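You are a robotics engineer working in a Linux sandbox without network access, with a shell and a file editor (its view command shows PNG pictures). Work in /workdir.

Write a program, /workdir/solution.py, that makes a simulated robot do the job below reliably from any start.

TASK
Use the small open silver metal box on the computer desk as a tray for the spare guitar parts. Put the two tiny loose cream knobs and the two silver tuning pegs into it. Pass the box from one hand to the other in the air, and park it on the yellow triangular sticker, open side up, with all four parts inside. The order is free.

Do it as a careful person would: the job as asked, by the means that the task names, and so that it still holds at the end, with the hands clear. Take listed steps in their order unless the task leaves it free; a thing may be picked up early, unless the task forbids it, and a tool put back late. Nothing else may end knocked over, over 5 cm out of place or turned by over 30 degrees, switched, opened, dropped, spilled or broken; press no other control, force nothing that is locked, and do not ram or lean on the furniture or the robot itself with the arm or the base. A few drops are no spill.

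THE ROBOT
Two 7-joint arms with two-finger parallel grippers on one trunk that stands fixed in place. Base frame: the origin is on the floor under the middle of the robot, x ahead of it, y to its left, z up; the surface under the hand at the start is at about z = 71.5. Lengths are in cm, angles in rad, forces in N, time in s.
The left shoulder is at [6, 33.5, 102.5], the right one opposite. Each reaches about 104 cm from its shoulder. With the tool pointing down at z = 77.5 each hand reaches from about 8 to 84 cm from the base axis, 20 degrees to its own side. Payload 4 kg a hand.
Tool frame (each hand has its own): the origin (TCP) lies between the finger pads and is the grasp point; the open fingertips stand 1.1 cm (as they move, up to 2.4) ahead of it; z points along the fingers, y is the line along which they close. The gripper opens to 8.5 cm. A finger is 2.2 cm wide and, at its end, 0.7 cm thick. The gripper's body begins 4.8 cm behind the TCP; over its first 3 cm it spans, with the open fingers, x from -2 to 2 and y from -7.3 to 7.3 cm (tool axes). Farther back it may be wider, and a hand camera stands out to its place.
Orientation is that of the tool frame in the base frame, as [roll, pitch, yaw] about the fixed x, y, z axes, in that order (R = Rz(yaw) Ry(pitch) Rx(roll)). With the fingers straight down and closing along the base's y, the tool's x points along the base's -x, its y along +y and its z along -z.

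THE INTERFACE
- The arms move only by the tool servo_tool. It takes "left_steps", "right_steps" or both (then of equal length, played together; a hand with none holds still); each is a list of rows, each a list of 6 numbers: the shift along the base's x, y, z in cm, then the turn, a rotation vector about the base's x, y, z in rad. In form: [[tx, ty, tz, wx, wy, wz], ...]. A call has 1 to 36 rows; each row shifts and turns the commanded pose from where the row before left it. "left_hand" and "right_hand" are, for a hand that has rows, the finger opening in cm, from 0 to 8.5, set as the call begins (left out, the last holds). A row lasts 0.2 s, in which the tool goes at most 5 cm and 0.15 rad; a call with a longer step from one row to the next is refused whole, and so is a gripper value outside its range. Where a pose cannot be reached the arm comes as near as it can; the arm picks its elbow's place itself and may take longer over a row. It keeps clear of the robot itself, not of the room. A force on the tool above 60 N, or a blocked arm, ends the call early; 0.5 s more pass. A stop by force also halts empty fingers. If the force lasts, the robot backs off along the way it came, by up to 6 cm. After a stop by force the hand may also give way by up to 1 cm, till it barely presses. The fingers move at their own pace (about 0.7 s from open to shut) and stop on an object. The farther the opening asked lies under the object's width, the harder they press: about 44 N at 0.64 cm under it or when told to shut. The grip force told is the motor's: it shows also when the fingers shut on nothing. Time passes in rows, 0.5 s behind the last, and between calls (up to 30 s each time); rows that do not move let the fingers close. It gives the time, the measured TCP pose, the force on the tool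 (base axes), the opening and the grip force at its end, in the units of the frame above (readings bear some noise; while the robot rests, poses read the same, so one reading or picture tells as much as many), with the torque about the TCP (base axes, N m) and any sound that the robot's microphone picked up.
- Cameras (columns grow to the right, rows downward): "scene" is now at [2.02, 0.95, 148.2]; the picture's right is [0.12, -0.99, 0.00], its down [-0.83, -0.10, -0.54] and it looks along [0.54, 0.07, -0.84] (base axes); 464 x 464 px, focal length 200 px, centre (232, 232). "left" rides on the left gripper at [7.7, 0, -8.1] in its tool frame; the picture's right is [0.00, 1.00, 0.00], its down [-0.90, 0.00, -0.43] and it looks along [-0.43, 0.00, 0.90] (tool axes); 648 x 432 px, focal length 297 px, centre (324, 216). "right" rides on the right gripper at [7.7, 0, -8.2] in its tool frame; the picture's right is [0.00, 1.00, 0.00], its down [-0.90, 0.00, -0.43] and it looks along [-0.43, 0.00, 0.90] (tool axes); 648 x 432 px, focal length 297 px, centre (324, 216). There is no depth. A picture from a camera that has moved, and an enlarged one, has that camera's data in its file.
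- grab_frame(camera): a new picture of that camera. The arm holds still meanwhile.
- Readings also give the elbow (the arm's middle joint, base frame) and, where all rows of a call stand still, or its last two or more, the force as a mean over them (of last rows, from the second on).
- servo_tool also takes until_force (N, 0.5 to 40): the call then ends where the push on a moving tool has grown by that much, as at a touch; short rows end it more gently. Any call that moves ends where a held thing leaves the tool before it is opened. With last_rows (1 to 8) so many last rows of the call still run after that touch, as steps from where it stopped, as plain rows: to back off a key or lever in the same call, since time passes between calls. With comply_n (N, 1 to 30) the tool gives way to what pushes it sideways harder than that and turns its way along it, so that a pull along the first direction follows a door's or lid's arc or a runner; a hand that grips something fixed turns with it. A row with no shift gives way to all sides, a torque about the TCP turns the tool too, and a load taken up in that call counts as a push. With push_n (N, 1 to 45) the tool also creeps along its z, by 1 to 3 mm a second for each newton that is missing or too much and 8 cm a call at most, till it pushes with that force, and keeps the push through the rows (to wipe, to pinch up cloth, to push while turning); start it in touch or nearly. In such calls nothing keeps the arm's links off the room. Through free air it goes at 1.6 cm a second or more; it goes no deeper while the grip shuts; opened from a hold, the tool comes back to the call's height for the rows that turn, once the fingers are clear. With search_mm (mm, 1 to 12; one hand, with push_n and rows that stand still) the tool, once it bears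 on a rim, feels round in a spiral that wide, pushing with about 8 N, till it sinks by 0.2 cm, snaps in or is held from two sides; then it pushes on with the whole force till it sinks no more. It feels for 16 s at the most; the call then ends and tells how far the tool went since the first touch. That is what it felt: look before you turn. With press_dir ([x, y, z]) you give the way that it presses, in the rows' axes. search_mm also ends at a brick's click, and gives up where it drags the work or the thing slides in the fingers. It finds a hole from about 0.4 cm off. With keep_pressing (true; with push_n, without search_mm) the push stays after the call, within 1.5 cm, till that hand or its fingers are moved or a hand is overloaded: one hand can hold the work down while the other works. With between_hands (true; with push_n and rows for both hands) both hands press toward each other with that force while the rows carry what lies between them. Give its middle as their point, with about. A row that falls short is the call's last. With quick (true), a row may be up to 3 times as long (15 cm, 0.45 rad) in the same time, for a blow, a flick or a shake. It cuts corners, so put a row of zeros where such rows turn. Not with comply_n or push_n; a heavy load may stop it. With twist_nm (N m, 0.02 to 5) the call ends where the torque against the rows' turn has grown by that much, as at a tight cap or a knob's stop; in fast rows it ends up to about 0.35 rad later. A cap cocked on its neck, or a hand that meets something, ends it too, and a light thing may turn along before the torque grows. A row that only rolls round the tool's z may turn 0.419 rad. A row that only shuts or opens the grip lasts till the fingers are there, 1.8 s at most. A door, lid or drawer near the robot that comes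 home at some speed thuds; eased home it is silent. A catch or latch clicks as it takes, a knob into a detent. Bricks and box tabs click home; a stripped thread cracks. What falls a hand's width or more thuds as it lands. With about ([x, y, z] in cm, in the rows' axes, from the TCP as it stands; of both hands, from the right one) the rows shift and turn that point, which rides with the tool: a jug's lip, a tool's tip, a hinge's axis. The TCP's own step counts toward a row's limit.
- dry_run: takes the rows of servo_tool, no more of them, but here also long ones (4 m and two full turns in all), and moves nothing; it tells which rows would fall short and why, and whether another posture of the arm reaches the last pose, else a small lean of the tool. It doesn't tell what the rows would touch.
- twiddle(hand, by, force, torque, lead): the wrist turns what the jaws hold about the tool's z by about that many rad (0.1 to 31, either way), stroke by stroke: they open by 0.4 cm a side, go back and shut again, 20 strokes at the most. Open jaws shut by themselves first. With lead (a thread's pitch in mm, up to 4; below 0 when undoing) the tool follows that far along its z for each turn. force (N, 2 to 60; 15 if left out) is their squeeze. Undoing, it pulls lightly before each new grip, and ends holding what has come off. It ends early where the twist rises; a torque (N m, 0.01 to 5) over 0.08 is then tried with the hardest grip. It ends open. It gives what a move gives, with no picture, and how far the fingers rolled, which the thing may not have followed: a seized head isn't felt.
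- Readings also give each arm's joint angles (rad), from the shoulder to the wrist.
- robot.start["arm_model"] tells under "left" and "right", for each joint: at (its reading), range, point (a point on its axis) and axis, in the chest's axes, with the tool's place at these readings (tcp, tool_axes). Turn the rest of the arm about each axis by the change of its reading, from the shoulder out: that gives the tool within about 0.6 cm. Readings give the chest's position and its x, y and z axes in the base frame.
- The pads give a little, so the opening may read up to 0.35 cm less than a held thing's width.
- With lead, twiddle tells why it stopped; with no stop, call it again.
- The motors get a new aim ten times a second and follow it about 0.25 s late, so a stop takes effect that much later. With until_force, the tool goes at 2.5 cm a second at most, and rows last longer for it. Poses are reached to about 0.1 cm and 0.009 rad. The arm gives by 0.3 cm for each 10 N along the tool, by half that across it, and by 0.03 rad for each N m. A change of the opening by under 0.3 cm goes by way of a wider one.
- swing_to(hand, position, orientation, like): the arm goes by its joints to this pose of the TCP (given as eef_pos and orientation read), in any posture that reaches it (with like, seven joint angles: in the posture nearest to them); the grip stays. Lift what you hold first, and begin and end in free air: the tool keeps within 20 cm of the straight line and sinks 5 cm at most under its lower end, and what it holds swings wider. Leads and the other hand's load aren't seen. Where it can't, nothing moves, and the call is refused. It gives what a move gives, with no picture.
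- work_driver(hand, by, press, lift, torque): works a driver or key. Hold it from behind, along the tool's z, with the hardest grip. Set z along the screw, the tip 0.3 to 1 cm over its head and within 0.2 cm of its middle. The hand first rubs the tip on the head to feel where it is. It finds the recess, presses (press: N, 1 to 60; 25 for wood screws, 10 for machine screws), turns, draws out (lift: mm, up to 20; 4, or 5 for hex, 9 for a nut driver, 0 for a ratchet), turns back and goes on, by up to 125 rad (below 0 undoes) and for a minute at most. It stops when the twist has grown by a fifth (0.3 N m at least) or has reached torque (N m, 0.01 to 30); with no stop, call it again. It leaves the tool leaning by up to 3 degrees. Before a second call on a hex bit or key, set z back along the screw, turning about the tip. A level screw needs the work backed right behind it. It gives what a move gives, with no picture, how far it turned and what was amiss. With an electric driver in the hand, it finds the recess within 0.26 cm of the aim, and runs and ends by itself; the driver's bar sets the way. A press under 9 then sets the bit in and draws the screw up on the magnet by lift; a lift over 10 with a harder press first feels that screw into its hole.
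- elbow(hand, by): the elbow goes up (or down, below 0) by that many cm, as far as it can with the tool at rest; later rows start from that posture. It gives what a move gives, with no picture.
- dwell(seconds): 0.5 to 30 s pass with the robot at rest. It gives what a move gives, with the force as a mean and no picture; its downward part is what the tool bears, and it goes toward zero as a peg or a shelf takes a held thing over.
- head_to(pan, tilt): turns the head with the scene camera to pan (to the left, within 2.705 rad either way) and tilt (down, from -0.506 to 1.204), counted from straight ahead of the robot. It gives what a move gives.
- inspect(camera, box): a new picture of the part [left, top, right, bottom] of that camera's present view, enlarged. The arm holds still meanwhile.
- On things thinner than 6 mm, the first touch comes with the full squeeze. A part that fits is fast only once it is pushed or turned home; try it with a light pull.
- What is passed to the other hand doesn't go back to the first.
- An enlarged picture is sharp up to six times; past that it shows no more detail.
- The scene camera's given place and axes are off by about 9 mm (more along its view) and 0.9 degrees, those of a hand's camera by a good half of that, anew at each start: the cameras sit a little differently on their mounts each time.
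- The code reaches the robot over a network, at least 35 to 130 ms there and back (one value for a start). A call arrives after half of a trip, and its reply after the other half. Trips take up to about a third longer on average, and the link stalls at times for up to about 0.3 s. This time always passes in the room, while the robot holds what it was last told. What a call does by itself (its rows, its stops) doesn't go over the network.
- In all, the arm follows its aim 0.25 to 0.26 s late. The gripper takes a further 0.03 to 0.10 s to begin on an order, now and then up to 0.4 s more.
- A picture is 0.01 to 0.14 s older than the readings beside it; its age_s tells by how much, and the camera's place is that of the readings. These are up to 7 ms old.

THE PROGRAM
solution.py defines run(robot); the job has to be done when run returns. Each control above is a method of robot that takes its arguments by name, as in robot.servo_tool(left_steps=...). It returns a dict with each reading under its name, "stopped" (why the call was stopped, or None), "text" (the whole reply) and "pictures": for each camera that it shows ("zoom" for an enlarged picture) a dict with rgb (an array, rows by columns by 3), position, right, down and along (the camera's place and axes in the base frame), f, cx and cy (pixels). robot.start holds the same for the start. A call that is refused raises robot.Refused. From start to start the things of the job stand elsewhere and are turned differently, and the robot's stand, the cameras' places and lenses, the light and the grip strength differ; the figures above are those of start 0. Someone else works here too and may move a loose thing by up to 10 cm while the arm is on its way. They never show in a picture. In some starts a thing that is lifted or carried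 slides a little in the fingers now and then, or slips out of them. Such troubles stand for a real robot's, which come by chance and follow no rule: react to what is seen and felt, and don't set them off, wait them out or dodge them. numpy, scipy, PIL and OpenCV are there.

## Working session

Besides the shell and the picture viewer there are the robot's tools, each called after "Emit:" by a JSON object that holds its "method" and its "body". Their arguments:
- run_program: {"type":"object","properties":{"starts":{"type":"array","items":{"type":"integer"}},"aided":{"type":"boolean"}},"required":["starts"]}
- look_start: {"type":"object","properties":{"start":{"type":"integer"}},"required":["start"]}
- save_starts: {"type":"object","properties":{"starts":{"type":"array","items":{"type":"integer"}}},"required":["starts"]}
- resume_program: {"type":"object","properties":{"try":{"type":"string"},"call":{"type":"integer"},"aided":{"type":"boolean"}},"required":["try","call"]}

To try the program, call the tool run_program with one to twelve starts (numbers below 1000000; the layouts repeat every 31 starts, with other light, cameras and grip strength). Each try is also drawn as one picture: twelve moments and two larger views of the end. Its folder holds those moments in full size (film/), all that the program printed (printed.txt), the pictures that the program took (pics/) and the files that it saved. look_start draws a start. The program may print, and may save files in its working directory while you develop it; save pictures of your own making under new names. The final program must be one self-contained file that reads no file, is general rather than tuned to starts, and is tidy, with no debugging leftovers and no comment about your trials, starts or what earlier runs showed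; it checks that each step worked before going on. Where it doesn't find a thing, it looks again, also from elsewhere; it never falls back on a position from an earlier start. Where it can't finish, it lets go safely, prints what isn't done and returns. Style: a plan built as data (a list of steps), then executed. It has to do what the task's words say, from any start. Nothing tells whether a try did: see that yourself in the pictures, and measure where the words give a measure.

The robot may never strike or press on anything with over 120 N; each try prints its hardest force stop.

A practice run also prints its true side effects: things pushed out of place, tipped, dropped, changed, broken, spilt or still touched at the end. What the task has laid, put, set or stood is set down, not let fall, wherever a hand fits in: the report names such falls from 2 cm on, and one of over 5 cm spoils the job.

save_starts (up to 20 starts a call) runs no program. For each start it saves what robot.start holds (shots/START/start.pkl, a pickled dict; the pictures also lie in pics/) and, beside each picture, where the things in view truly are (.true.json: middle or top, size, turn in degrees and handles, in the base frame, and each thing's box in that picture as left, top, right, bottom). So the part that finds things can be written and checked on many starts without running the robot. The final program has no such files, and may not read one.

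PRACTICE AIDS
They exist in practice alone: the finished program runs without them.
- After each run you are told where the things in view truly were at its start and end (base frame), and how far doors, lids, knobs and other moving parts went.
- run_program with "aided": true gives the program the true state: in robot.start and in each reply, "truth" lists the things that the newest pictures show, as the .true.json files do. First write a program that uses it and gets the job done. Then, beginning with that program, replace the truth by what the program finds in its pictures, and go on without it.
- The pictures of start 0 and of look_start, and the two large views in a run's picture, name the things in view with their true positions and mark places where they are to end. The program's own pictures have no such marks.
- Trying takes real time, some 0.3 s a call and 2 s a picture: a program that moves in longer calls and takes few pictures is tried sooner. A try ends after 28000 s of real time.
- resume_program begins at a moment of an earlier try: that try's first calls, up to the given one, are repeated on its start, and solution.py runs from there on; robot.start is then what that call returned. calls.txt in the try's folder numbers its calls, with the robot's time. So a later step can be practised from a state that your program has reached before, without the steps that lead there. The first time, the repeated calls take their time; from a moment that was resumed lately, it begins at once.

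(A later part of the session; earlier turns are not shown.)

```bash
cd /workdir; cat /tmp/all1; cat dev/trace.py | head -70; grep -v '^    #' runs/027_start143/trace.txt | tail -62 | cut -c1-170
```

```text
0 b0.4 b0.9 k3.9 k3.1 p0.1 p0.6 | sum 9.0 clr1.4 n137 cpu52
1 b0.5 b0.9 k3.2 k2.7 p0.2 p0.4 | sum 8.0 clr1.6 n136 cpu79
2 b0.4 b0.7 k3.6 k2.9 p0.2 p1.0 | sum 8.8 clr1.2 n145 cpu115
3 b0.2 b0.7 k3.6 k3.1 p0.3 p0.5 | sum 8.5 clr1.6 n137 cpu86
4 b0.9 b1.2 k17.5 k0.5 k12.6 p0.1 p0.6 | sum 33.3 clr1.4 n153 cpu108
5 b0.8 b0.3 k3.9 k3.2 p0.2 p0.4 | sum 8.9 clr1.3 n136 cpu81
6 b0.4 b0.3 k3.6 k2.7 p0.2 p0.4 | sum 7.5 clr1.3 n125 cpu74
7 b0.4 b0.3 k3.1 k2.7 p0.2 p0.3 | sum 7.0 clr1.4 n128 cpu65


import pickle, time as _time, sys as _sys
_f=open('trace.txt','w',buffering=1); _print=print; LOG=[]; _job=[]; _n=[0]; _truth=[None]; _sc=[]
def print(*a,**k):
    _print(*a,**k,file=_f)
    if not str(a[0]).startswith('  '): _print(*a,**k)
np.set_printoptions(precision=2,suppress=True,linewidth=170)
NAMES={'open pedal shell':'box','spare guitar knob':'knob','spare tuning peg':'peg'}
def _L(p):
    d=_job[0].body.desk; return p if d is None else carry(np.linalg.inv(d),p)
_call=Body.call
def _traced(self,control,**k):
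    try: r=_call(self,control,**k)
    except Trouble:
        print('  REFUSED',control,k.get('hand'),np.array(k.get('like',0)),'from',self.joints(k.get('hand','left'))); raise
    _n[0]+=1
    if r.get('pictures') and 'truth' in r: _truth[0]=r['truth']
    if 'left_eef_pos' in r:
        h=k.get('hand') or('left' if 'left_steps' in k else 'right'); T=self.tool(h)
        snd=[v for kk,v in r.items() if 'sound' in kk or 'heard' in kk]
        print(f"    #{_n[0]} t{r['time_s']} {control[:5]} {h[0]} {_L(T[:3,3])} az{heading(T[:3,2]):.0f} t{np.degrees(np.arccos(min(1,-T[2,2]))):.0f} w{r[h+'_width']} F{np.linalg.norm(r[h+'_contact_force']):.1f} {snd or ''} {'STOP '+str(r['stopped'])[-60:] if r['stopped'] else ''}")
    return r
Body.call=_traced
_snap=Eyes.snap
def _sn(s,hand,*a):
    v=_snap(s,hand,*a); b=s.body
    fr=_sys._getframe(1); tag=fr.f_code.co_name
    LOG.append(dict(n=_n[0],tag=tag,cam=hand,zoom=bool(a),focal=v.focal,centre=v.centre,told=v.told,truth=_truth[0],desk=b.desk,
        things=[(t.kind,t.frame) for t in b.things],contents=[(t.kind,t.frame) for t in b.contents],loads={h:l and(l.thing.kind,l.frame,l.width) for h,l in b.loads.items()},
        st={k:x for k,x in b.state.items() if k not in('pictures','text','truth','arm_model')}))
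    return v
Eyes.snap=_sn
_fit=fit
def fit(*a,**k):
    r=_fit(*a,**k); _sc.append((round(float(r[1]),2),r[0])); return r
def _err(t,seen=None):
    c=[x for l in LOG[::-1] for x in(l['truth'] or []) if NAMES.get(x['name'])==t.kind] if seen else [x for x in _truth[0] or [] if NAMES.get(x['name'])==t.kind]
    if not c: return ''
    bl=t.balls(); P=carry(t.frame,bl[:,:3]); mid=carry(t.frame,(0,0,{'box':1.8,'knob':.9,'peg':1.5}[t.kind]))
    x=min(c,key=lambda x:np.linalg.norm(mid-x['centre'])); dy=heading(t.frame[:3,0])-x['yaw']-(90 if t.kind=='box' else 0); m=180 if t.kind=='box' else 360
    return f"err{mid-x['centre']}"+('' if t.kind=='knob' else f" yaw{(dy+m/2)%m-m/2:.0f}")+f" lean{lean(t.frame):.0f}/{x['tilt']}"
def _wrap(name,show):
    f=getattr(Eyes,name)
    def g(s,*a,**k):
        n=len(_sc); t0=_time.process_time(); r=f(s,*a,**k); print(f'  {name} #{_n[0]}',[x[0] for x in _sc[n:]],show(s,r,[x[1] for x in _sc[n:]],*a),f'{_time.process_time()-t0:.0f}s'); return r
    setattr(Eyes,name,g)
_wrap('pick_out',lambda s,r,F,kind,*a:f'{kind} {r[0]:.2f} '+(f'{_L(r[1].place)} {_err(r[1],1)}' if r[1] else ''))
_wrap('pick_out_inside',lambda s,r,F,kind,*a:f'{kind} {r}')
_wrap('check',lambda s,r,F,h,t:f'{t.kind} {r} {_L(t.place)} {_err(t)}')
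_wrap('check_box_in',lambda s,r,F,h:f'{F[0].kind} moved{(np.linalg.inv(LOG[-1]["loads"][h][1])@np.linalg.inv(s.body.tool(h))@F[0].frame)[:3,3]} {_err(F[0])}')
_wrap('check_stowed',lambda s,r,F,h,t,b:f'{t.kind} seen={bool(t.views)} {carry(np.linalg.inv(b.frame),t.place)} {_err(t)}')
def _sv(s,r,F):
    m=[t['centre'] for t in s.body.robot.start.get('truth',[]) if t['name']=='wireless microphone']
    return f"desk {s.body.desk[:3,3]} yaw{heading(s.body.desk[:3,0]):.1f} true {m and(m[0][0]-8.2,m[0][1]+40.4)} sticker {_L(s.body.sticker)} {s.mounts} {s.woods}"
_wrap('survey',_sv)
_ji=Job.__init__
def _j(s,r): _ji(s,r); _job.append(s)
Job.__init__=_j
_run=run
def run(robot):
    try: _run(robot)
    finally:
        print('cpu',round(_time.process_time()),'sim',_job[0].body.state['time_s']); _f.close(); e=_job[0].eyes
        pickle.dump(dict(log=LOG,mounts=e.mounts,woods=e.woods,desk=e.body.desk),open('log.pkl','wb'))
  pick_out #34 [1.02] box 1.02 [  5.53 -44.52   0.  ]  1s
  pick_out #34 [0.39, 0.63, 1.2] knob 1.20 [ 30.   -76.12   9.9 ]  0s
  pick_out #34 [0.39, 0.63, 1.23] knob 1.23 [ 30.53 -74.41   9.9 ]  0s
  pick_out #34 [0.48] peg 0.48 [ 12.65 -18.86   0.  ]  1s
  pick_out #34 [0.37, 0.09, 0.14, 0.12, 0.14] peg 0.37 [ 11.93 -55.55   0.  ]  4s
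  survey #34 [1.02, 0.39, 0.63, 1.2, 0.39, 0.63, 1.23, 0.48, 0.37, 0.09, 0.14, 0.12, 0.14] desk [40.06 40.13 71.51] yaw-0.2 true [] sticker [ 6.02 -8.31  0.1 ] {'left': a
  check #38 [1.26, 1.06] box True [  5.55 -44.52   0.  ]  1s
  check_box_in #51 [1.23] box moved[ 0.22  0.   -0.17]  0s
  check_box_in #57 [1.03] box moved[-0.41 -0.   -0.1 ]  0s
  check #70 [1.18, 1.18] box True [ 6.25 -8.1   0.1 ]  0s
  check #78 [0.99, 1.02] knob True [ 30.58 -74.42   9.9 ]  0s
  check #105 [1.1, 1.07] box True [ 6.25 -8.02  0.1 ]  0s
  check_stowed #110 [0.44] knob seen=True [3.83 0.17 0.49]  0s
  check #111 [1.14, 1.03] box True [ 6.23 -8.01  0.1 ]  0s
  check #117 [1.35, 1.35] knob True [ 30.05 -76.12   9.9 ]  0s
  check #121 [1.3, 1.26] knob True [ 30.09 -76.13   9.9 ]  0s
  check #149 [1.17, 1.04] box True [ 6.19 -8.01  0.1 ]  0s
  check_stowed #154 [0.48] knob seen=True [1.5  0.07 0.4 ]  0s
  check #155 [1.11, 1.05] box True [ 6.17 -8.03  0.1 ]  1s
  check #161 [0.87, 0.57] peg True [ 12.66 -18.86   0.  ]  1s
trouble in 'put the first peg into the box': the left hand shut to 0.03 cm at the peg
  check #174 [0.83, 0.41] peg True [ 11.91 -55.59   0.  ]  0s
  check #190 [0.98, 1.03] box True [ 6.15 -8.05  0.1 ]  0s
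  check_stowed #195 [0.26] peg seen=False [-1.97 -0.48  0.41]  0s
  check #196 [1.1, 1.03] box True [ 6.15 -8.06  0.1 ]  1s
  pick_out #205 [0.56, 0.37] peg 0.56 [ 12.72 -12.57   0.  ]  2s
  check #208 [0.85, 0.63] peg True [ 12.72 -12.58   0.  ]  1s
  check #216 [1.14, 1.04] box True [ 6.16 -8.05  0.1 ]  1s
  REFUSED swing_to left [ 0.22  0.73 -0.13  1.98  2.09 -0.21  2.63] from [-0.08  0.79 -0.62  2.05  1.47  0.33  2.65]
  check #235 [0.83, 0.83] peg True [  8.91 -26.03   0.  ]  0s
trouble in 'put the second peg into the box': the peg was stopped above the box's floor
  check #239 [1.06, 1.06] box True [ 6.28 -8.02  0.1 ]  0s
  check #242 [0.76, 0.77] peg True [  8.93 -25.98   0.  ]  0s
  check #250 [1.28, 1.15] box True [ 6.28 -8.04  0.1 ]  0s
  check #264 [0.84, 0.85] peg True [  9.29 -26.31   0.  ]  0s
trouble in 'put the second peg into the box': the peg was stopped above the box's floor
  check #268 [1.1, 1.1] box True [ 6.26 -8.03  0.1 ]  0s
  check #273 [0.35, 0.34] peg True [  7.91 -27.89   0.  ]  0s
  check #275 [0.47, 0.32] peg True [  8.   -27.83   0.  ]  0s
  check #284 [1.56, 1.26] box True [ 6.27 -8.08  0.1 ]  0s
  check_stowed #289 [0.28] peg seen=False [-0.12  1.07  2.22]  0s
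  check #290 [1.56, 1.35] box True [ 6.29 -8.07  0.1 ]  0s
  check #298 [1.0, 1.24] box True [ 6.29 -8.07  0.1 ]  0s
  pick_out #301 [0.13, 0.22, 0.11, 0.22, 0.29, 0.34] peg 0.34 [ 3.29 -4.34  1.38]  5s
  pick_out #308 [0.24, 0.34, 0.24, 0.34] peg 0.34 [ 3.79 -5.23  0.87]  3s
the box stands on the sticker with all four parts in it
cpu 294 sim 797.7
```

View /workdir/runs/027_start143/film.png

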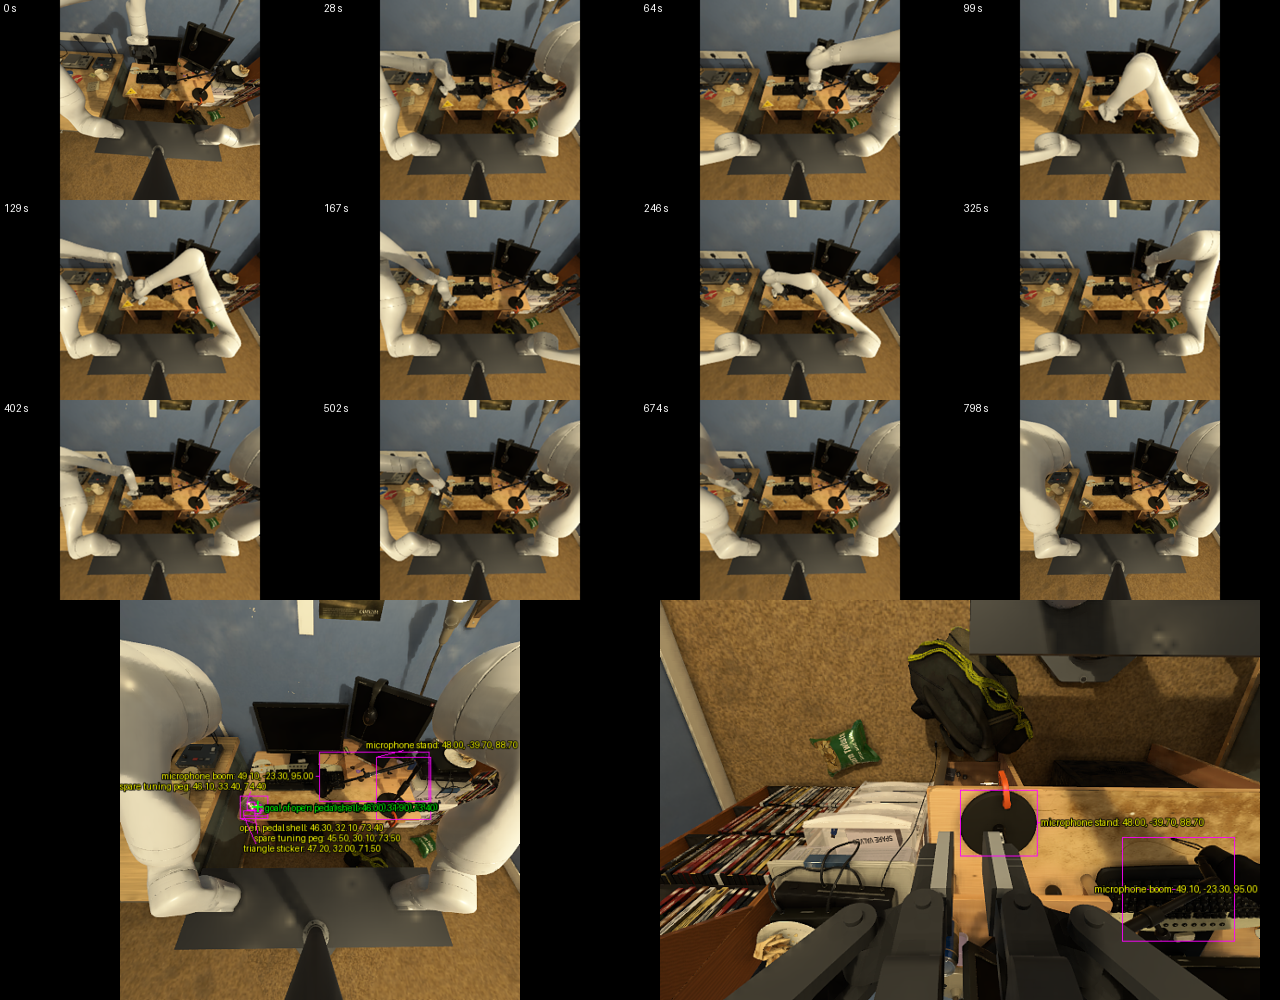

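```bash
cd /workdir; ls runs/027_start143/pics | grep png | tail -22 | tr '\n' ' '; echo; sed -n '/#158 /,/#166 /p;/#174 t/,/#178 /p;/#189 /,/#195 t/p;/#215 /,/#222 /p;/#283 /,/#289 t/p' runs/027_start143/trace.txt | cut -c1-110; grep -v '^    #' runs/027_start144/trace.txt | tail -28 | cut -c1-120
```

```text
276_left.png 277_left.png 281_zoom.png 289_left.png 304_zoom.png 307_left.png 308_left.png 314_zoom.png 317_zoom.png 326_left.png 331_zoom.png 332_left.png 338_left.png 340_left.png 341_left.png 342_zoom.png 343_zoom.png 344_zoom.png 346_left.png 349_left.png 350_zoom.png 351_zoom.png 
    #158 t387.0 swing r [-13.75 -87.16  42.49] az-136 t0 w1.72 F1.1  
    #159 t388.6 servo l [-14.08   6.81  40.47] az30 t0 w2.6 F0.7  
    #160 t393.9 swing l [ 11.66 -18.75  12.24] az-142 t0 w2.6 F0.7  
  check #161 [0.87, 0.57] peg True [ 12.66 -18.86   0.  ]  1s
    #162 t396.8 servo l [ 11.65 -18.64   8.35] az-141 t0 w2.6 F0.7  
    #163 t399.1 servo l [ 11.65 -18.62   4.27] az169 t0 w2.6 F0.6  
    #164 t400.5 servo l [ 11.66 -18.52   4.32] az-4 t0 w0.03 F1.0  
    #165 t401.9 servo l [ 11.66 -18.52   4.32] az-4 t0 w2.62 F1.0  
    #166 t402.7 servo l [ 11.66 -18.75   4.3 ] az-142 t0 w2.62 F0.9  
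    #189 t448.3 swing r [  4.71 -11.06  10.2 ] az103 t20 w0.59 F0.5  
  check #190 [0.98, 1.03] box True [ 6.15 -8.05  0.1 ]  0s
    #191 t449.6 servo r [  4.79 -11.2    9.61] az104 t20 w0.59 F0.1  
    #192 t452.0 servo r [  4.8  -11.     5.06] az103 t20 w0.59 F0.7  
    #193 t453.2 servo r [  4.8  -11.01   5.05] az103 t20 w1.28 F1.3  
    #194 t455.2 servo r [  4.79 -11.16  10.17] az103 t20 w1.28 F0.5  
  check_stowed #195 [0.26] peg seen=False [-1.97 -0.48  0.41]  0s
  check #196 [1.1, 1.03] box True [ 6.15 -8.06  0.1 ]  1s
    #197 t460.0 swing r [ 23.08 -36.97  24.18] az-5 t18 w1.28 F1.0  
    #198 t463.6 swing r [ -0.9  -83.08  42.83] az-86 t13 w1.28 F0.3  
    #199 t465.3 swing r [-13.75 -87.22  42.49] az-42 t0 w1.28 F0.5  
    #200 t470.7 swing l [  8.17 -21.51  18.98] az-122 t0 w2.62 F0.8  
    #201 t472.3 servo l [  8.17 -21.49  18.99] az-100 t0 w8.54 F1.2  
    #203 t476.1 swing l [  5.28 -14.62  17.76] az-31 t10 w8.54 F1.1  
  pick_out #205 [0.56, 0.37] peg 0.56 [ 12.72 -12.57   0.  ]  2s
    #206 t502.2 servo l [  5.3  -14.63  17.77] az-30 t10 w2.64 F0.2  
    #207 t504.1 swing l [ 11.74 -12.49  12.32] az169 t0 w2.64 F0.5  
  check #208 [0.85, 0.63] peg True [ 12.72 -12.58   0.  ]  1s
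    #209 t507.2 servo l [ 11.73 -12.49   8.28] az-7 t0 w2.64 F1.0  
    #210 t509.4 servo l [ 11.71 -12.53   4.22] az169 t0 w2.64 F0.5  
    #211 t510.7 servo l [ 11.71 -12.52   4.24] az169 t0 w0.62 F0.8  
    #212 t511.9 servo l [ 11.79 -12.4    5.88] az169 t0 w0.62 F0.9  
    #213 t514.3 swing l [ 10.28 -12.38   8.  ] az-37 t7 w0.62 F1.3  
    #214 t515.4 swing l [  6.97 -11.03   9.8 ] az-25 t4 w0.62 F1.2  
    #215 t516.3 swing l [  3.61 -10.22   9.93] az-10 t0 w0.62 F0.8  
    #215 t516.3 swing l [  3.61 -10.22   9.93] az-10 t0 w0.62 F0.8  
  check #216 [1.14, 1.04] box True [ 6.16 -8.05  0.1 ]  1s
  check #216 [1.14, 1.04] box True [ 6.16 -8.05  0.1 ]  1s
    #217 t518.0 servo l [  3.63 -10.28   9.36] az-122 t0 w0.62 F0.6  
    #217 t518.0 servo l [  3.63 -10.28   9.36] az-122 t0 w0.62 F0.6  
    #218 t519.6 servo l [  3.71 -10.23   7.7 ] az58 t0 w0.62 F1.0  STOP ose now lies on the row's line, as far
    #218 t519.6 servo l [  3.71 -10.23   7.7 ] az58 t0 w0.62 F1.0  STOP ose now lies on the row's line, as far
    #219 t520.6 servo l [  3.71 -10.22   7.7 ] az58 t0 w0.62 F1.5  STOP ose now lies on the row's line, as far
    #219 t520.6 servo l [  3.71 -10.22   7.7 ] az58 t0 w0.62 F1.5  STOP ose now lies on the row's line, as far
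    #220 t521.8 servo l [  3.58 -10.17   9.85] az-122 t0 w0.62 F0.9  
    #220 t521.8 servo l [  3.58 -10.17   9.85] az-122 t0 w0.62 F0.9  
    #221 t538.6 swing l [  9.63 -13.16   8.15] az-35 t8 w0.62 F1.3  
    #221 t538.6 swing l [  9.63 -13.16   8.15] az-35 t8 w0.62 F1.3  
    #222 t539.9 swing l [  9.39 -13.91   5.94] az-24 t7 w0.62 F0.4  
    #222 t539.9 swing l [  9.39 -13.91   5.94] az-24 t7 w0.62 F0.4  
    #223 t541.3 swing l [  9.51 -19.72   6.03] az-18 t13 w0.62 F1.1  
    #224 t542.8 swing l [ 11.32 -26.28   5.97] az-34 t21 w0.62 F1.3  
  REFUSED swing_to left [ 0.22  0.73 -0.13  1.98  2.09 -0.21  2.63] from [-0.08  0.79 -0.62  2.05  1.47  0.33 
    #225 t544.6 swing l [ 13.77 -29.2    6.11] az-43 t26 w0.62 F1.4  
    #226 t546.3 swing l [ 12.42 -30.     5.91] az-56 t24 w0.62 F0.7  
    #227 t548.5 swing l [ 10.87 -27.52   5.92] az-66 t9 w0.62 F0.5  
    #228 t549.8 swing l [  8.6  -25.26   7.37] az-176 t1 w0.62 F1.1  
    #229 t550.7 swing l [  9.73 -25.29   9.31] az-165 t0 w0.62 F0.4  
    #230 t551.7 servo l [  9.63 -25.15   7.28] az32 t0 w0.62 F0.7  
    #231 t555.1 servo l [  9.62 -25.31   4.23] az12 t0 w0.62 F0.4  STOP ose now lies on the row's line, as far
    #232 t556.2 servo l [  9.63 -25.32   4.22] az18 t0 w0.62 F0.4  STOP ose now lies on the row's line, as far
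    #233 t557.4 servo l [  9.59 -25.34   4.24] az144 t0 w2.62 F0.6  
    #234 t559.2 servo l [  9.64 -25.35  12.24] az144 t0 w2.62 F0.9  
  check #235 [0.83, 0.83] peg True [  8.91 -26.03   0.  ]  0s
trouble in 'put the second peg into the box': the peg was stopped above the box's floor
    #236 t563.0 swing l [-0.14 -4.47 16.21] az-29 t10 w2.62 F0.6  
    #237 t564.5 servo l [-0.13 -4.47 16.19] az-29 t10 w8.54 F0.9  
  check #239 [1.06, 1.06] box True [ 6.28 -8.02  0.1 ]  0s
    #240 t594.2 servo l [-0.13 -4.47 16.19] az-29 t10 w2.55 F0.5  
    #241 t600.6 swing l [  9.56 -25.27  12.28] az171 t0 w2.55 F0.6  
  check #242 [0.76, 0.77] peg True [  8.93 -25.98   0.  ]  0s
    #243 t603.1 servo l [  9.55 -25.12   8.25] az171 t0 w2.55 F0.4  
    #244 t605.3 servo l [  9.51 -25.22   4.37] az42 t0 w2.55 F1.6  
    #245 t606.7 servo l [  9.51 -25.21   4.37] az-8 t0 w0.61 F0.5  
    #246 t607.6 servo l [  9.6  -25.3    5.94] az42 t0 w0.61 F1.0  
    #247 t611.2 swing l [  7.94 -19.27   5.96] az-86 t2 w0.61 F0.7  
    #248 t613.0 swing l [ 10.47 -15.34   9.4 ] az-23 t6 w0.61 F0.9  
    #249 t614.1 swing l [  5.52 -11.02   9.96] az-53 t0 w0.61 F1.0  
  check #250 [1.28, 1.15] box True [ 6.28 -8.04  0.1 ]  0s
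    #251 t615.2 servo l [  5.56 -11.03   9.34] az-24 t0 w0.61 F0.5  
    #252 t616.9 servo l [  5.62 -11.07   7.81] az140 t0 w0.61 F0.4  STOP ose now lies on the row's line, as fa
    #253 t617.9 servo l [  5.61 -11.06   7.68] az140 t0 w0.61 F0.8  STOP ose now lies on the row's line, as fa
    #254 t619.0 servo l [  5.54 -11.03   9.95] az165 t0 w0.61 F0.7  
    #255 t621.2 swing l [ 10.26 -15.05   9.41] az-16 t5 w0.61 F0.6  
    #256 t623.3 swing l [  8.24 -19.68   5.98] az-43 t1 w0.61 F0.9  
    #257 t626.9 swing l [  7.14 -25.79   7.4 ] az152 t2 w0.61 F0.6  
    #258 t627.9 swing l [  8.28 -26.73   9.29] az-9 t0 w0.61 F0.9  
    #259 t628.9 servo l [  8.37 -26.71   7.29] az-168 t0 w0.61 F0.2  
    #260 t632.1 servo l [  8.37 -26.82   4.48] az-61 t0 w0.61 F0.9  STOP ose now lies on the row's line, as fa
    #261 t633.1 servo l [  8.36 -26.84   4.45] az-139 t0 w0.61 F1.2  STOP ose now lies on the row's line, as f
    #262 t634.5 servo l [  8.37 -26.84   4.46] az-139 t0 w2.59 F0.8  
    #263 t636.3 servo l [  8.38 -26.77  12.42] az-61 t0 w2.59 F0.8  
  check #264 [0.84, 0.85] peg True [  9.29 -26.31   0.  ]  0s
trouble in 'put the second peg into the box': the peg was stopped above the box's floor
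    #265 t641.1 swing l [-0.03 -4.44 16.18] az-29 t10 w2.59 F0.4  
    #266 t642.6 servo l [-0.02 -4.44 16.19] az-29 t10 w8.52 F1.0  
  check #268 [1.1, 1.1] box True [ 6.26 -8.03  0.1 ]  0s
    #269 t674.2 servo l [-0.02 -4.44 16.19] az-29 t10 w3.59 F0.8  
    #270 t680.5 swing l [30.    4.54 15.  ] az41 t41 w3.59 F0.7  
    #271 t683.9 swing l [ 17.53 -14.51   8.  ] az-146 t16 w3.59 F1.4  
    #272 t685.3 swing l [ 14.   -21.39   9.4 ] az-134 t35 w3.59 F1.2  
  check #273 [0.35, 0.34] peg True [  7.91 -27.89   0.  ]  0s
    #274 t716.6 swing l [ 12.05 -22.44   9.44] az-129 t35 w3.59 F0.9  
  check #275 [0.47, 0.32] peg True [  8.   -27.83   0.  ]  0s
    #276 t719.3 servo l [ 11.13 -24.67   6.1 ] az-133 t35 w3.59 F0.5  
    #277 t721.4 servo l [  9.46 -26.1    2.78] az-134 t35 w3.59 F0.1  
    #278 t722.8 servo l [  9.49 -26.09   2.78] az-133 t35 w1.59 F0.9  
    #279 t724.0 servo l [  9.56 -26.14   4.49] az-133 t35 w1.59 F1.5  
    #280 t735.2 swing l [  9.42 -19.47   5.99] az-155 t8 w1.59 F1.4  
    #281 t738.7 swing l [  8.95 -14.64   7.48] az26 t18 w1.59 F1.0  
    #282 t739.8 swing l [  7.7  -11.94  10.72] az32 t25 w1.59 F0.7  
    #283 t740.8 swing l [ 4.09 -8.61 11.82] az43 t28 w1.59 F1.3  
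    #283 t740.8 swing l [ 4.09 -8.61 11.82] az43 t28 w1.59 F1.3  
  check #284 [1.56, 1.26] box True [ 6.27 -8.08  0.1 ]  0s
  check #284 [1.56, 1.26] box True [ 6.27 -8.08  0.1 ]  0s
    #285 t742.0 servo l [ 4.12 -8.79 11.28] az43 t28 w1.59 F0.6  
    #285 t742.0 servo l [ 4.12 -8.79 11.28] az43 t28 w1.59 F0.6  
    #286 t744.3 servo l [ 4.17 -8.67  6.79] az43 t28 w1.59 F1.2  
    #286 t744.3 servo l [ 4.17 -8.67  6.79] az43 t28 w1.59 F1.2  
    #287 t745.5 servo l [ 4.16 -8.67  6.8 ] az43 t28 w2.28 F0.5  
    #287 t745.5 servo l [ 4.16 -8.67  6.8 ] az43 t28 w2.28 F0.5  
    #288 t747.5 servo l [ 4.01 -8.62 11.76] az43 t28 w2.34 F0.9  
    #288 t747.5 servo l [ 4.01 -8.62 11.76] az43 t28 w2.34 F0.9  
  check_stowed #289 [0.28] peg seen=False [-0.12  1.07  2.22]  0s
  check_stowed #289 [0.28] peg seen=False [-0.12  1.07  2.22]  0s
  check #290 [1.56, 1.35] box True [ 6.29 -8.07  0.1 ]  0s
  check #290 [1.56, 1.35] box True [ 6.29 -8.07  0.1 ]  0s
    #291 t754.9 swing l [ 3.5  -9.31 15.74] az53 t19 w2.34 F0.4  
    #291 t754.9 swing l [ 3.5  -9.31 15.74] az53 t19 w2.34 F0.4  
    #292 t761.2 swing l [  0.27 -11.54  22.7 ] az64 t4 w2.34 F1.3  
    #292 t761.2 swing l [  0.27 -11.54  22.7 ] az64 t4 w2.34 F1.3  
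    #293 t762.9 swing l [ -0.41 -11.97  24.43] az-128 t0 w2.34 F0.5  
    #293 t762.9 swing l [ -0.41 -11.97  24.43] az-128 t0 w2.34 F0.5  
    #294 t764.5 servo l [ -0.41 -11.97  24.42] az-128 t0 w8.52 F0.5  
    #294 t764.5 servo l [ -0.41 -11.97  24.42] az-128 t0 w8.52 F0.5  
    #296 t768.5 swing l [-4.03 -2.13 22.63] az-30 t10 w8.52 F1.5  
    #296 t768.5 swing l [-4.03 -2.13 22.63] az-30 t10 w8.52 F1.5  
  check #298 [1.0, 1.24] box True [ 6.29 -8.07  0.1 ]  0s
  check #298 [1.0, 1.24] box True [ 6.29 -8.07  0.1 ]  0s
  pick_out #301 [0.13, 0.22, 0.11, 0.22, 0.29, 0.34] peg 0.34 [ 3.29 -4.34  1.38]  5s
  pick_out #301 [0.13, 0.22, 0.11, 0.22, 0.29, 0.34] peg 0.34 [ 3.29 -4.34  1.38]  5s
    #302 t778.9 swing l [ 3.43 -5.15  9.95] az-80 t0 w8.52 F0.6  
    #302 t778.9 swing l [ 3.43 -5.15  9.95] az-80 t0 w8.52 F0.6  
    #304 t784.2 swing l [10.41 -4.67 10.2 ] az-26 t22 w8.52 F1.2  
    #304 t784.2 swing l [10.41 -4.67 10.2 ] az-26 t22 w8.52 F1.2  
    #305 t786.0 swing l [ 2.3  -2.52  9.69] az-49 t10 w8.52 F1.0  
    #305 t786.0 swing l [ 2.3  -2.52  9.69] az-49 t10 w8.52 F1.0  
  pick_out #308 [0.24, 0.34, 0.24, 0.34] peg 0.34 [ 3.79 -5.23  0.87]  3s
  pick_out #308 [0.24, 0.34, 0.24, 0.34] peg 0.34 [ 3.79 -5.23  0.87]  3s
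    #309 t796.0 swing l [-10.64   9.55  34.23] az163 t5 w8.52 F1.4  
    #309 t796.0 swing l [-10.64   9.55  34.23] az163 t5 w8.52 F1.4  
    #310 t797.7 swing l [-14.04   6.8   40.5 ] az-11 t0 w8.52 F1.4  
    #310 t797.7 swing l [-14.04   6.8   40.5 ] az-11 t0 w8.52 F1.4  
the box stands on the sticker with all four parts in it
the box stands on the sticker with all four parts in it
cpu 294 sim 797.7
cpu 294 sim 797.7
  check #149 [1.32, 1.29] box True [ 8.51 -7.3   0.1 ]  1s
  check_stowed #154 [0.3] knob seen=False [ 1.45 -0.16  0.4 ]  0s
  check #155 [1.23, 1.28] box True [ 8.48 -7.35  0.1 ]  1s
  check #163 [0.72, 0.51] peg True [ 12.72 -17.29   0.  ]  0s
  check #172 [1.32, 1.29] box True [ 8.49 -7.36  0.1 ]  0s
  check_stowed #177 [0.7] peg seen=True [-3.3   0.13  0.4 ]  0s
  check #178 [1.33, 1.3] box True [ 8.49 -7.35  0.1 ]  1s
  check #181 [0.4, 0.38] peg True [ 10.15 -56.13   0.  ]  0s
  check #186 [0.48, 0.48] peg True [ 11.44 -55.34   0.  ]  0s
  check #191 [0.42, 0.42] peg True [ 10.39 -56.     0.  ]  0s
  check #196 [0.51, 0.51] peg True [ 11.43 -55.37   0.  ]  0s
trouble in 'put the second peg into the box': the peg does not stay in place
  check #201 [0.42, 0.4] peg True [ 10.1  -56.14   0.  ]  0s
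  check #206 [0.5, 0.49] peg True [ 11.44 -55.37   0.  ]  0s
  check #211 [0.41, 0.41] peg True [ 10.4 -56.    0. ]  0s
  check #216 [0.5, 0.5] peg True [ 11.43 -55.25   0.  ]  0s
trouble in 'put the second peg into the box': the peg does not stay in place
  check #218 [0.52, 0.5] peg True [ 11.46 -55.37   0.  ]  0s
trouble in 'put the second peg into the box': the peg slipped out of the left hand
  pick_out #240 [0.54, 0.38] peg 0.54 [  6.98 -56.75   0.  ]  2s
  check #249 [0.66, 0.53] peg True [  6.98 -56.71   0.  ]  0s
  check #266 [1.08, 1.26] box True [ 8.5  -7.34  0.1 ]  1s
  check_stowed #271 [0.71] peg seen=True [-0.98 -0.06  0.55]  0s
  check #272 [1.09, 1.24] box True [ 8.49 -7.34  0.1 ]  1s
  check #278 [0.95, 1.17] box True [ 8.49 -7.32  0.1 ]  1s
  pick_out #280 [0.08, 0.38, 0.01, 0.13, 0.05, 0.1] knob 0.38 [ 3.89 -4.67  0.79]  1s
the box stands on the sticker with all four parts in it
cpu 261 sim 724.5
```

```bash
cd /workdir; ls runs/027_start143/pics | grep zoom.png | tail -22 | tr '\n' ' '; echo; ls runs/027_start144/pics | grep zoom.png | tail -28 | tr '\n' ' '; echo; awk '/#179 t/,/#192 t/' runs/027_start144/trace.txt | cut -c1-80; awk '/#217 t/,/#228 t/' runs/027_start144/trace.txt | cut -c1-100; cat src/65_look.py | sed -n '/def check(/,/def check_box_in/p;/def check_stowed/,$p'; sed -n '/^def fit(/,$p' src/63_fit.py
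```

```text
099_zoom.png 135_zoom.png 143_zoom.png 147_zoom.png 184_zoom.png 192_zoom.png 207_zoom.png 229_zoom.png 240_zoom.png 244_zoom.png 273_zoom.png 281_zoom.png 304_zoom.png 314_zoom.png 317_zoom.png 331_zoom.png 342_zoom.png 343_zoom.png 344_zoom.png 350_zoom.png 351_zoom.png 
097_zoom.png 138_zoom.png 144_zoom.png 148_zoom.png 182_zoom.png 192_zoom.png 207_zoom.png 212_zoom.png 217_zoom.png 223_zoom.png 229_zoom.png 234_zoom.png 240_zoom.png 245_zoom.png 251_zoom.png 253_zoom.png 277_zoom.png 287_zoom.png 310_zoom.png 318_zoom.png 319_zoom.png 
    #179 t431.5 swing l [ 14.26 -53.87  11.62] az-150 t28 w1.29 F1.0  
    #180 t432.7 servo l [ 14.22 -53.82  11.61] az-150 t28 w2.62 F0.6  
  check #181 [0.4, 0.38] peg True [ 10.15 -56.13   0.  ]  0s
    #182 t442.7 swing l [ 14.22 -47.9   22.56] az87 t2 w2.62 F0.6  
    #183 t444.3 swing l [  6.28 -48.14  24.01] az62 t10 w2.62 F1.0  
    #184 t446.5 swing l [  0.49 -51.78  16.93] az30 t18 w2.62 F1.0  
    #185 t448.8 swing l [  4.02 -56.61  11.  ] az-0 t35 w2.62 F0.4  
  check #186 [0.48, 0.48] peg True [ 11.44 -55.34   0.  ]  0s
    #187 t460.8 swing l [  1.74 -64.95  27.99] az-31 t22 w2.62 F1.2  
    #188 t462.6 swing l [  9.77 -64.24  32.78] az-44 t22 w2.62 F1.1  
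    #189 t465.2 swing l [ 19.5  -56.66  18.84] az-105 t12 w2.62 F1.0  
    #190 t467.1 swing l [ 14.25 -53.73  11.66] az-150 t28 w2.62 F1.0  
  check #191 [0.42, 0.42] peg True [ 10.39 -56.     0.  ]  0s
    #192 t481.0 swing l [ 16.62 -49.67  20.83] az39 t8 w2.62 F1.3  
    #217 t559.1 swing l [  5.62 -57.58  11.05] az20 t35 w2.62 F1.5  
  check #218 [0.52, 0.5] peg True [ 11.46 -55.37   0.  ]  0s
    #219 t561.6 servo l [  7.85 -56.91   7.7 ] az20 t35 w2.62 F0.1  
    #220 t563.9 servo l [  9.98 -56.1    4.58] az20 t35 w2.62 F1.0  
    #221 t565.2 servo l [  9.95 -56.13   4.57] az20 t35 w0.57 F0.8  
    #222 t566.1 servo l [  9.94 -56.02   5.54] az20 t35 w0.57 F1.3  
    #223 t567.3 servo l [  7.98 -56.96   6.05] az20 t35 w0.57 F0.2  
    #224 t590.4 swing l [  6.15 -59.72   6.16] az6 t37 w0.57 F1.0  
    #225 t591.9 swing l [  4.7  -55.66   6.02] az-5 t36 w0.02 F1.1  
    #226 t593.0 servo l [  4.7  -55.67   6.02] az-5 t36 w0.61 F0.7  
trouble in 'put the second peg into the box': the peg slipped out of the left hand
    #227 t594.2 servo l [  4.64 -55.59  10.03] az-5 t36 w0.61 F1.0  
    #228 t599.7 swing l [  2.36 -53.95  22.64] az-3 t41 w0.61 F0.9  
    def check(self, hand, thing):
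        """Tells whether a thing is still there, and corrects its place or counts it as lost; None if it is hidden."""
        body, kind = self.body, thing.kind
        view = self.snap(hand) if kind == "box" else self.snap(hand, carry(thing.frame, UP), 4)
        view = view.without([other for other in self.others(thing) if kind != "box" or not inside(thing, other)])
        window = Window(view, carry(thing.frame, UP), RADIUS[kind] + 2, BLURS[kind][-1])
        _, showing = window.votes(thing, thing.frame[None])
        if showing < 0.3:
            return None
        seeds = nudges(thing.frame, [0], (0, -8, 8), pivot=carry(thing.frame, UP))
        seen, score = fit([view], kind, list(seeds), 1.2)
        if score < KEPT[kind]:
            body.lose(thing)
            return False
        unmoved = np.linalg.norm(carry(seen.frame, UP) - carry(thing.frame, UP)) < 0.7
        thing.views = (thing.views[-8:] if unmoved else []) + [view]
        thing.frame = fit(thing.views, kind, [seen.frame], 0.3)[0].frame
        return True

    def confirm(self, thing, hand=None):
        """Checks a thing from where a hand is; if that shows too little, from other places."""
        there = self.check(hand, thing) if hand else None
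        for look in reversed(self.looks_at(thing.place, 28 if thing.kind == "box" else 22)):
            for view in self.look(*look) if there is None else ():
                there = self.check(view.hand, thing)
        return there is not False

    def check_box_in(self, holder):
    def check_stowed(self, hand, part, box):
        """Looks whether a part lies where it was let go, and keeps the view if it shows that."""
        view = self.snap(hand, carry(part.frame, UP), 4).without(self.body.stowed(box))
        part.views = [view] if fit([view], part.kind, [part.frame], 0.3)[1] > SEEN_INSIDE else []


def fit(views, kind, seeds, reach, **freedom):
    """The thing that agrees best with the views, within `reach` of one of the seed frames, and its support."""
    middle, enough = np.mean([carry(seed, UP) for seed in seeds], 0), 0.45 * min(len(views), 2)
    views = [view for view in views if view.frames(middle, -0.6 * RADIUS[kind] * view.scale(middle))]
    ranked = [(0.0, seed) for seed in seeds]
    for level, blur in enumerate(BLURS[kind]):
        windows = [Window(view, middle, RADIUS[kind] + reach + 1, blur) for view in views]
        windows = [window for window in windows if window.clear.mean() > 0.15]
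        if not windows:
            return Thing(kind, seeds[0]), 0.0
        turn = np.degrees(blur / RADIUS[kind])
        grids = [(np.arange(-reach, reach + 0.01, blur), [0])] if level == 0 else []
        grids += [(size * blur * np.arange(-2, 3), size * turn * np.arange(-2, 3)) for size in (0.7, 0.25)[:level + 1]]
        for shifts, turns in grids:
            frames = [nudges(frame, shifts, turns, **freedom) for _, frame in ranked]
            scores = [support(windows, Thing(kind, frame), near, enough) for (_, frame), near in zip(ranked, frames)]
            ranked = sorted(((score.max(), near[score.argmax()]) for score, near in zip(scores, frames)),
                            key=lambda entry: -entry[0])[:(10, 3, 1)[level]]
    return Thing(kind, ranked[0][1]), ranked[0][0]


# How a thing can come to rest, as turns about its x and y in degrees. The first is upright.
RESTS = {"box": [(0, 0)] + [(s * x, s * y) for x, y in ((14, 0), (27, 0), (0, 9), (0, 17), (12, 8), (12, -8))
                            for s in (-1, 1)],
         "knob": [(0, 0), (180, 0), (99, 0)],
         "peg": [(0, 0), (90, 0), (-90, 0), (113, 0), (-113, 0), (180, 24)]}


def resting(kind, place, rests):
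    """Seed frames for a thing that rests at a place with any heading."""
    seeds = []
    for rest in rests:
        axes = Rotation.from_euler("xy", rest, degrees=True).as_matrix()
        lying = pose(-(axes @ UP) * (1, 1, 0) - Thing(kind, pose(axes=axes)).bottom() * UP, axes)
        headings = [0] if kind == "knob" and abs(axes[2, 2]) > 0.9 else range(0, 180 if kind == "box" else 360, 15)
        seeds += [pose(place, about_z(angle)) @ lying for angle in headings]
    return seeds
```

```bash
cd /workdir; cat > /tmp/m.py <<'EOF'
import cv2,sys,numpy as np
I=[cv2.resize(cv2.imread(f'/workdir/runs/{a}.png'),(330,330)) for a in sys.argv[1:]]
while len(I)%3: I.append(I[0]*0)
cv2.imwrite('/tmp/m.png',np.vstack([np.hstack(I[i:i+3]) for i in range(0,len(I),3)]))
EOF
a=027_start143/pics; b=027_start144/pics; python3 /tmp/m.py $a/207_zoom $a/229_zoom $a/342_zoom $b/212_zoom $b/217_zoom $b/310_zoom; cat src/64_find.py | sed -n 1,95p
```

```text
# ---------------------------------------------------------------- finding the desk, the sticker and pale things

def straight_edge(a, b, z=0.0):
    """Points along an edge of the furniture and the way to its brighter side, which is on the left."""
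    a, b = np.array([*a, z], float), np.array([*b, z], float)
    points = np.linspace(a, b, int(np.linalg.norm(b - a)))
    return np.stack([points, np.tile(np.cross(UP, unit(b - a)), (len(points), 1))], 1)


def round_edge(x, y, radius, z):
    ways = np.column_stack([ring(60), np.zeros(60)])
    return np.stack([(x, y, z) + radius * ways, ways], 1)


DESK_EDGES = np.concatenate([
    straight_edge((-0.2, -2), (-0.2, 2 - DESK_WIDTH)), straight_edge((35, 0), (2, 0)),
    straight_edge((2, -DESK_WIDTH), (18, -DESK_WIDTH)), round_edge(*STAND_FOOT[:2], STAND_FOOT[2] + 0.1, 0.6),
    straight_edge((18.3, -55), (16.8, -12), 0.6), straight_edge((19, -10.7), (31, -10.4), 0.6),     # keyboard
    straight_edge((32, -56.3), (22, -56.3), RISER_TOP)])
DESK_MIDDLE = (8, -45, 0)
WIDE_SEARCH = (30, 1.0, [0])        # reach, step, turns in degrees
ROUGH_SEARCH = (3.5, 0.5, np.arange(-4, 4.1))
FINE_SEARCH = (0.7, 0.1, np.arange(-0.8, 0.81, 0.2))


def locate_desk(views, desk, reach, step, turns):
    """The desk frame near the given one with the clearest steps in brightness at its edges, and their mean."""
    desks = nudges(desk, np.arange(-reach, reach + 1e-6, step), turns, pivot=carry(desk, DESK_MIDDLE))
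    points, ways = DESK_EDGES.transpose(1, 0, 2)
    spread, total, count = max(step, 0.2), 0, 1
    for view in views:
        light = view.logs(max(0.5 * spread * view.scale(carry(desk, DESK_MIDDLE)), 0.4))[..., 0]
        shown = view.shows(carry(desk, points + 1.5 * ways + UP)) if view.screens else view.frames(carry(desks, points))
        bright, dark = (view.sample(light, carry(desks, points + side * spread * ways)) for side in (1, -1))
        total += (np.tanh((bright - dark) / 0.6) * shown).sum(1)
        count += shown.sum(-1)
    return desks[total.argmax()], total.max() / np.max(count)


def mosaic(views, images, grid):
    """The mean of the views' images on a grid of points, with near views counting more; NaN where none shows."""
    total = weight = 0
    for view, image in zip(views, images):
        shown = np.kron(view.shows(grid[1::3, 1::3]), np.ones((3, 3)))
        share = cv2.resize(shown, grid.shape[1::-1]) * view.sample(view.mask, grid) * view.frames(grid)
        share /= np.linalg.norm(grid - view.eye, axis=-1)
        total, weight = total + share * view.sample(image, grid), weight + share
    return np.where(weight > 0, total / np.maximum(weight, 1e-9), np.nan)


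def locate_sticker(views, desk):
    """The middle of the yellow triangle, or None."""
    step = 0.15
    grid = plane_grid(desk, (-3, 36), (-DESK_WIDTH, 3), 0.1, step)
    yellow = mosaic(views, [view.logs(0.7) @ np.float32((0, 1, -1)) for view in views], grid)
    mask = np.uint8(yellow > np.nanmedian(yellow) + 0.45)
    blobs, _ = cv2.findContours(mask, cv2.RETR_EXTERNAL, cv2.CHAIN_APPROX_NONE)
    for blob in sorted(blobs, key=cv2.contourArea, reverse=True)[:5]:
        area, corners = cv2.minEnclosingTriangle(np.float32(blob))
        if 25 < area * step ** 2 < 70 and cv2.contourArea(blob) > 0.6 * area:
            column, row = corners.mean(0)[0]
            return grid[0, 0] + step * desk[:3, :2] @ (row, column)
    return None


# For each kind: the size and the height of its pale spot, the least paleness, and how far back it is sought.
SPOTS = {"box": (2.2, 2.0, 0.3, 30), "peg": (0.7, 0.8, 0.12, 27), "knob": (0.45, 0.8, 0.15, 42)}
SPOT_ERRORS = {"box": 2.0, "peg": 1.5, "knob": 1.0}     # how far its middle may be from the spot
SPOT_STEP = 0.25
GROUND = ground(plane_grid(pose(), (0, 42), (-DESK_WIDTH, 0), 0, SPOT_STEP))
FREE_GROUND = Obstacles(FURNITURE).distance(GROUND + 0.8 * UP) > 0.45
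# The keyboard's back and the stack beside the desk are pale themselves.
FREE_GROUND &= (GROUND[..., 2] > 5) | (GROUND[..., 1] > -87) & ((GROUND[..., 0] < 31.5) | (GROUND[..., 2] < 0.1))


def footings(desk, spot):
    """A spot at the height of each surface that lies right round it."""
    local = carry(np.linalg.inv(desk), spot)
    heights = np.sort(ground(local + ring(8) @ np.eye(3)[:2])[:, 2])
    levels = np.split(heights, np.flatnonzero(np.diff(heights) > 0.3) + 1)
    return [spot + (level.mean() - local[2]) * UP for level in levels]


def pale_spots(views, desk, kind):
    """Places on the furniture where something pale of about a kind's size lies, the palest first."""
    blur, height, least, depth = SPOTS[kind]
    grid = carry(desk, GROUND)
    pale = mosaic(views, [view.paleness() for view in views], grid + height * UP)
    pale = np.nan_to_num(pale)
    zone = FREE_GROUND & (GROUND[..., 0] < depth)
    pale = blurred(pale * zone, blur / SPOT_STEP) - 0.7 * blurred(pale, 3 * blur / SPOT_STEP)
    peaks = (pale == ndimage.maximum_filter(pale, int(4 * blur / SPOT_STEP))) & (pale > least)
    return grid[peaks][np.argsort(-pale[peaks])]
```

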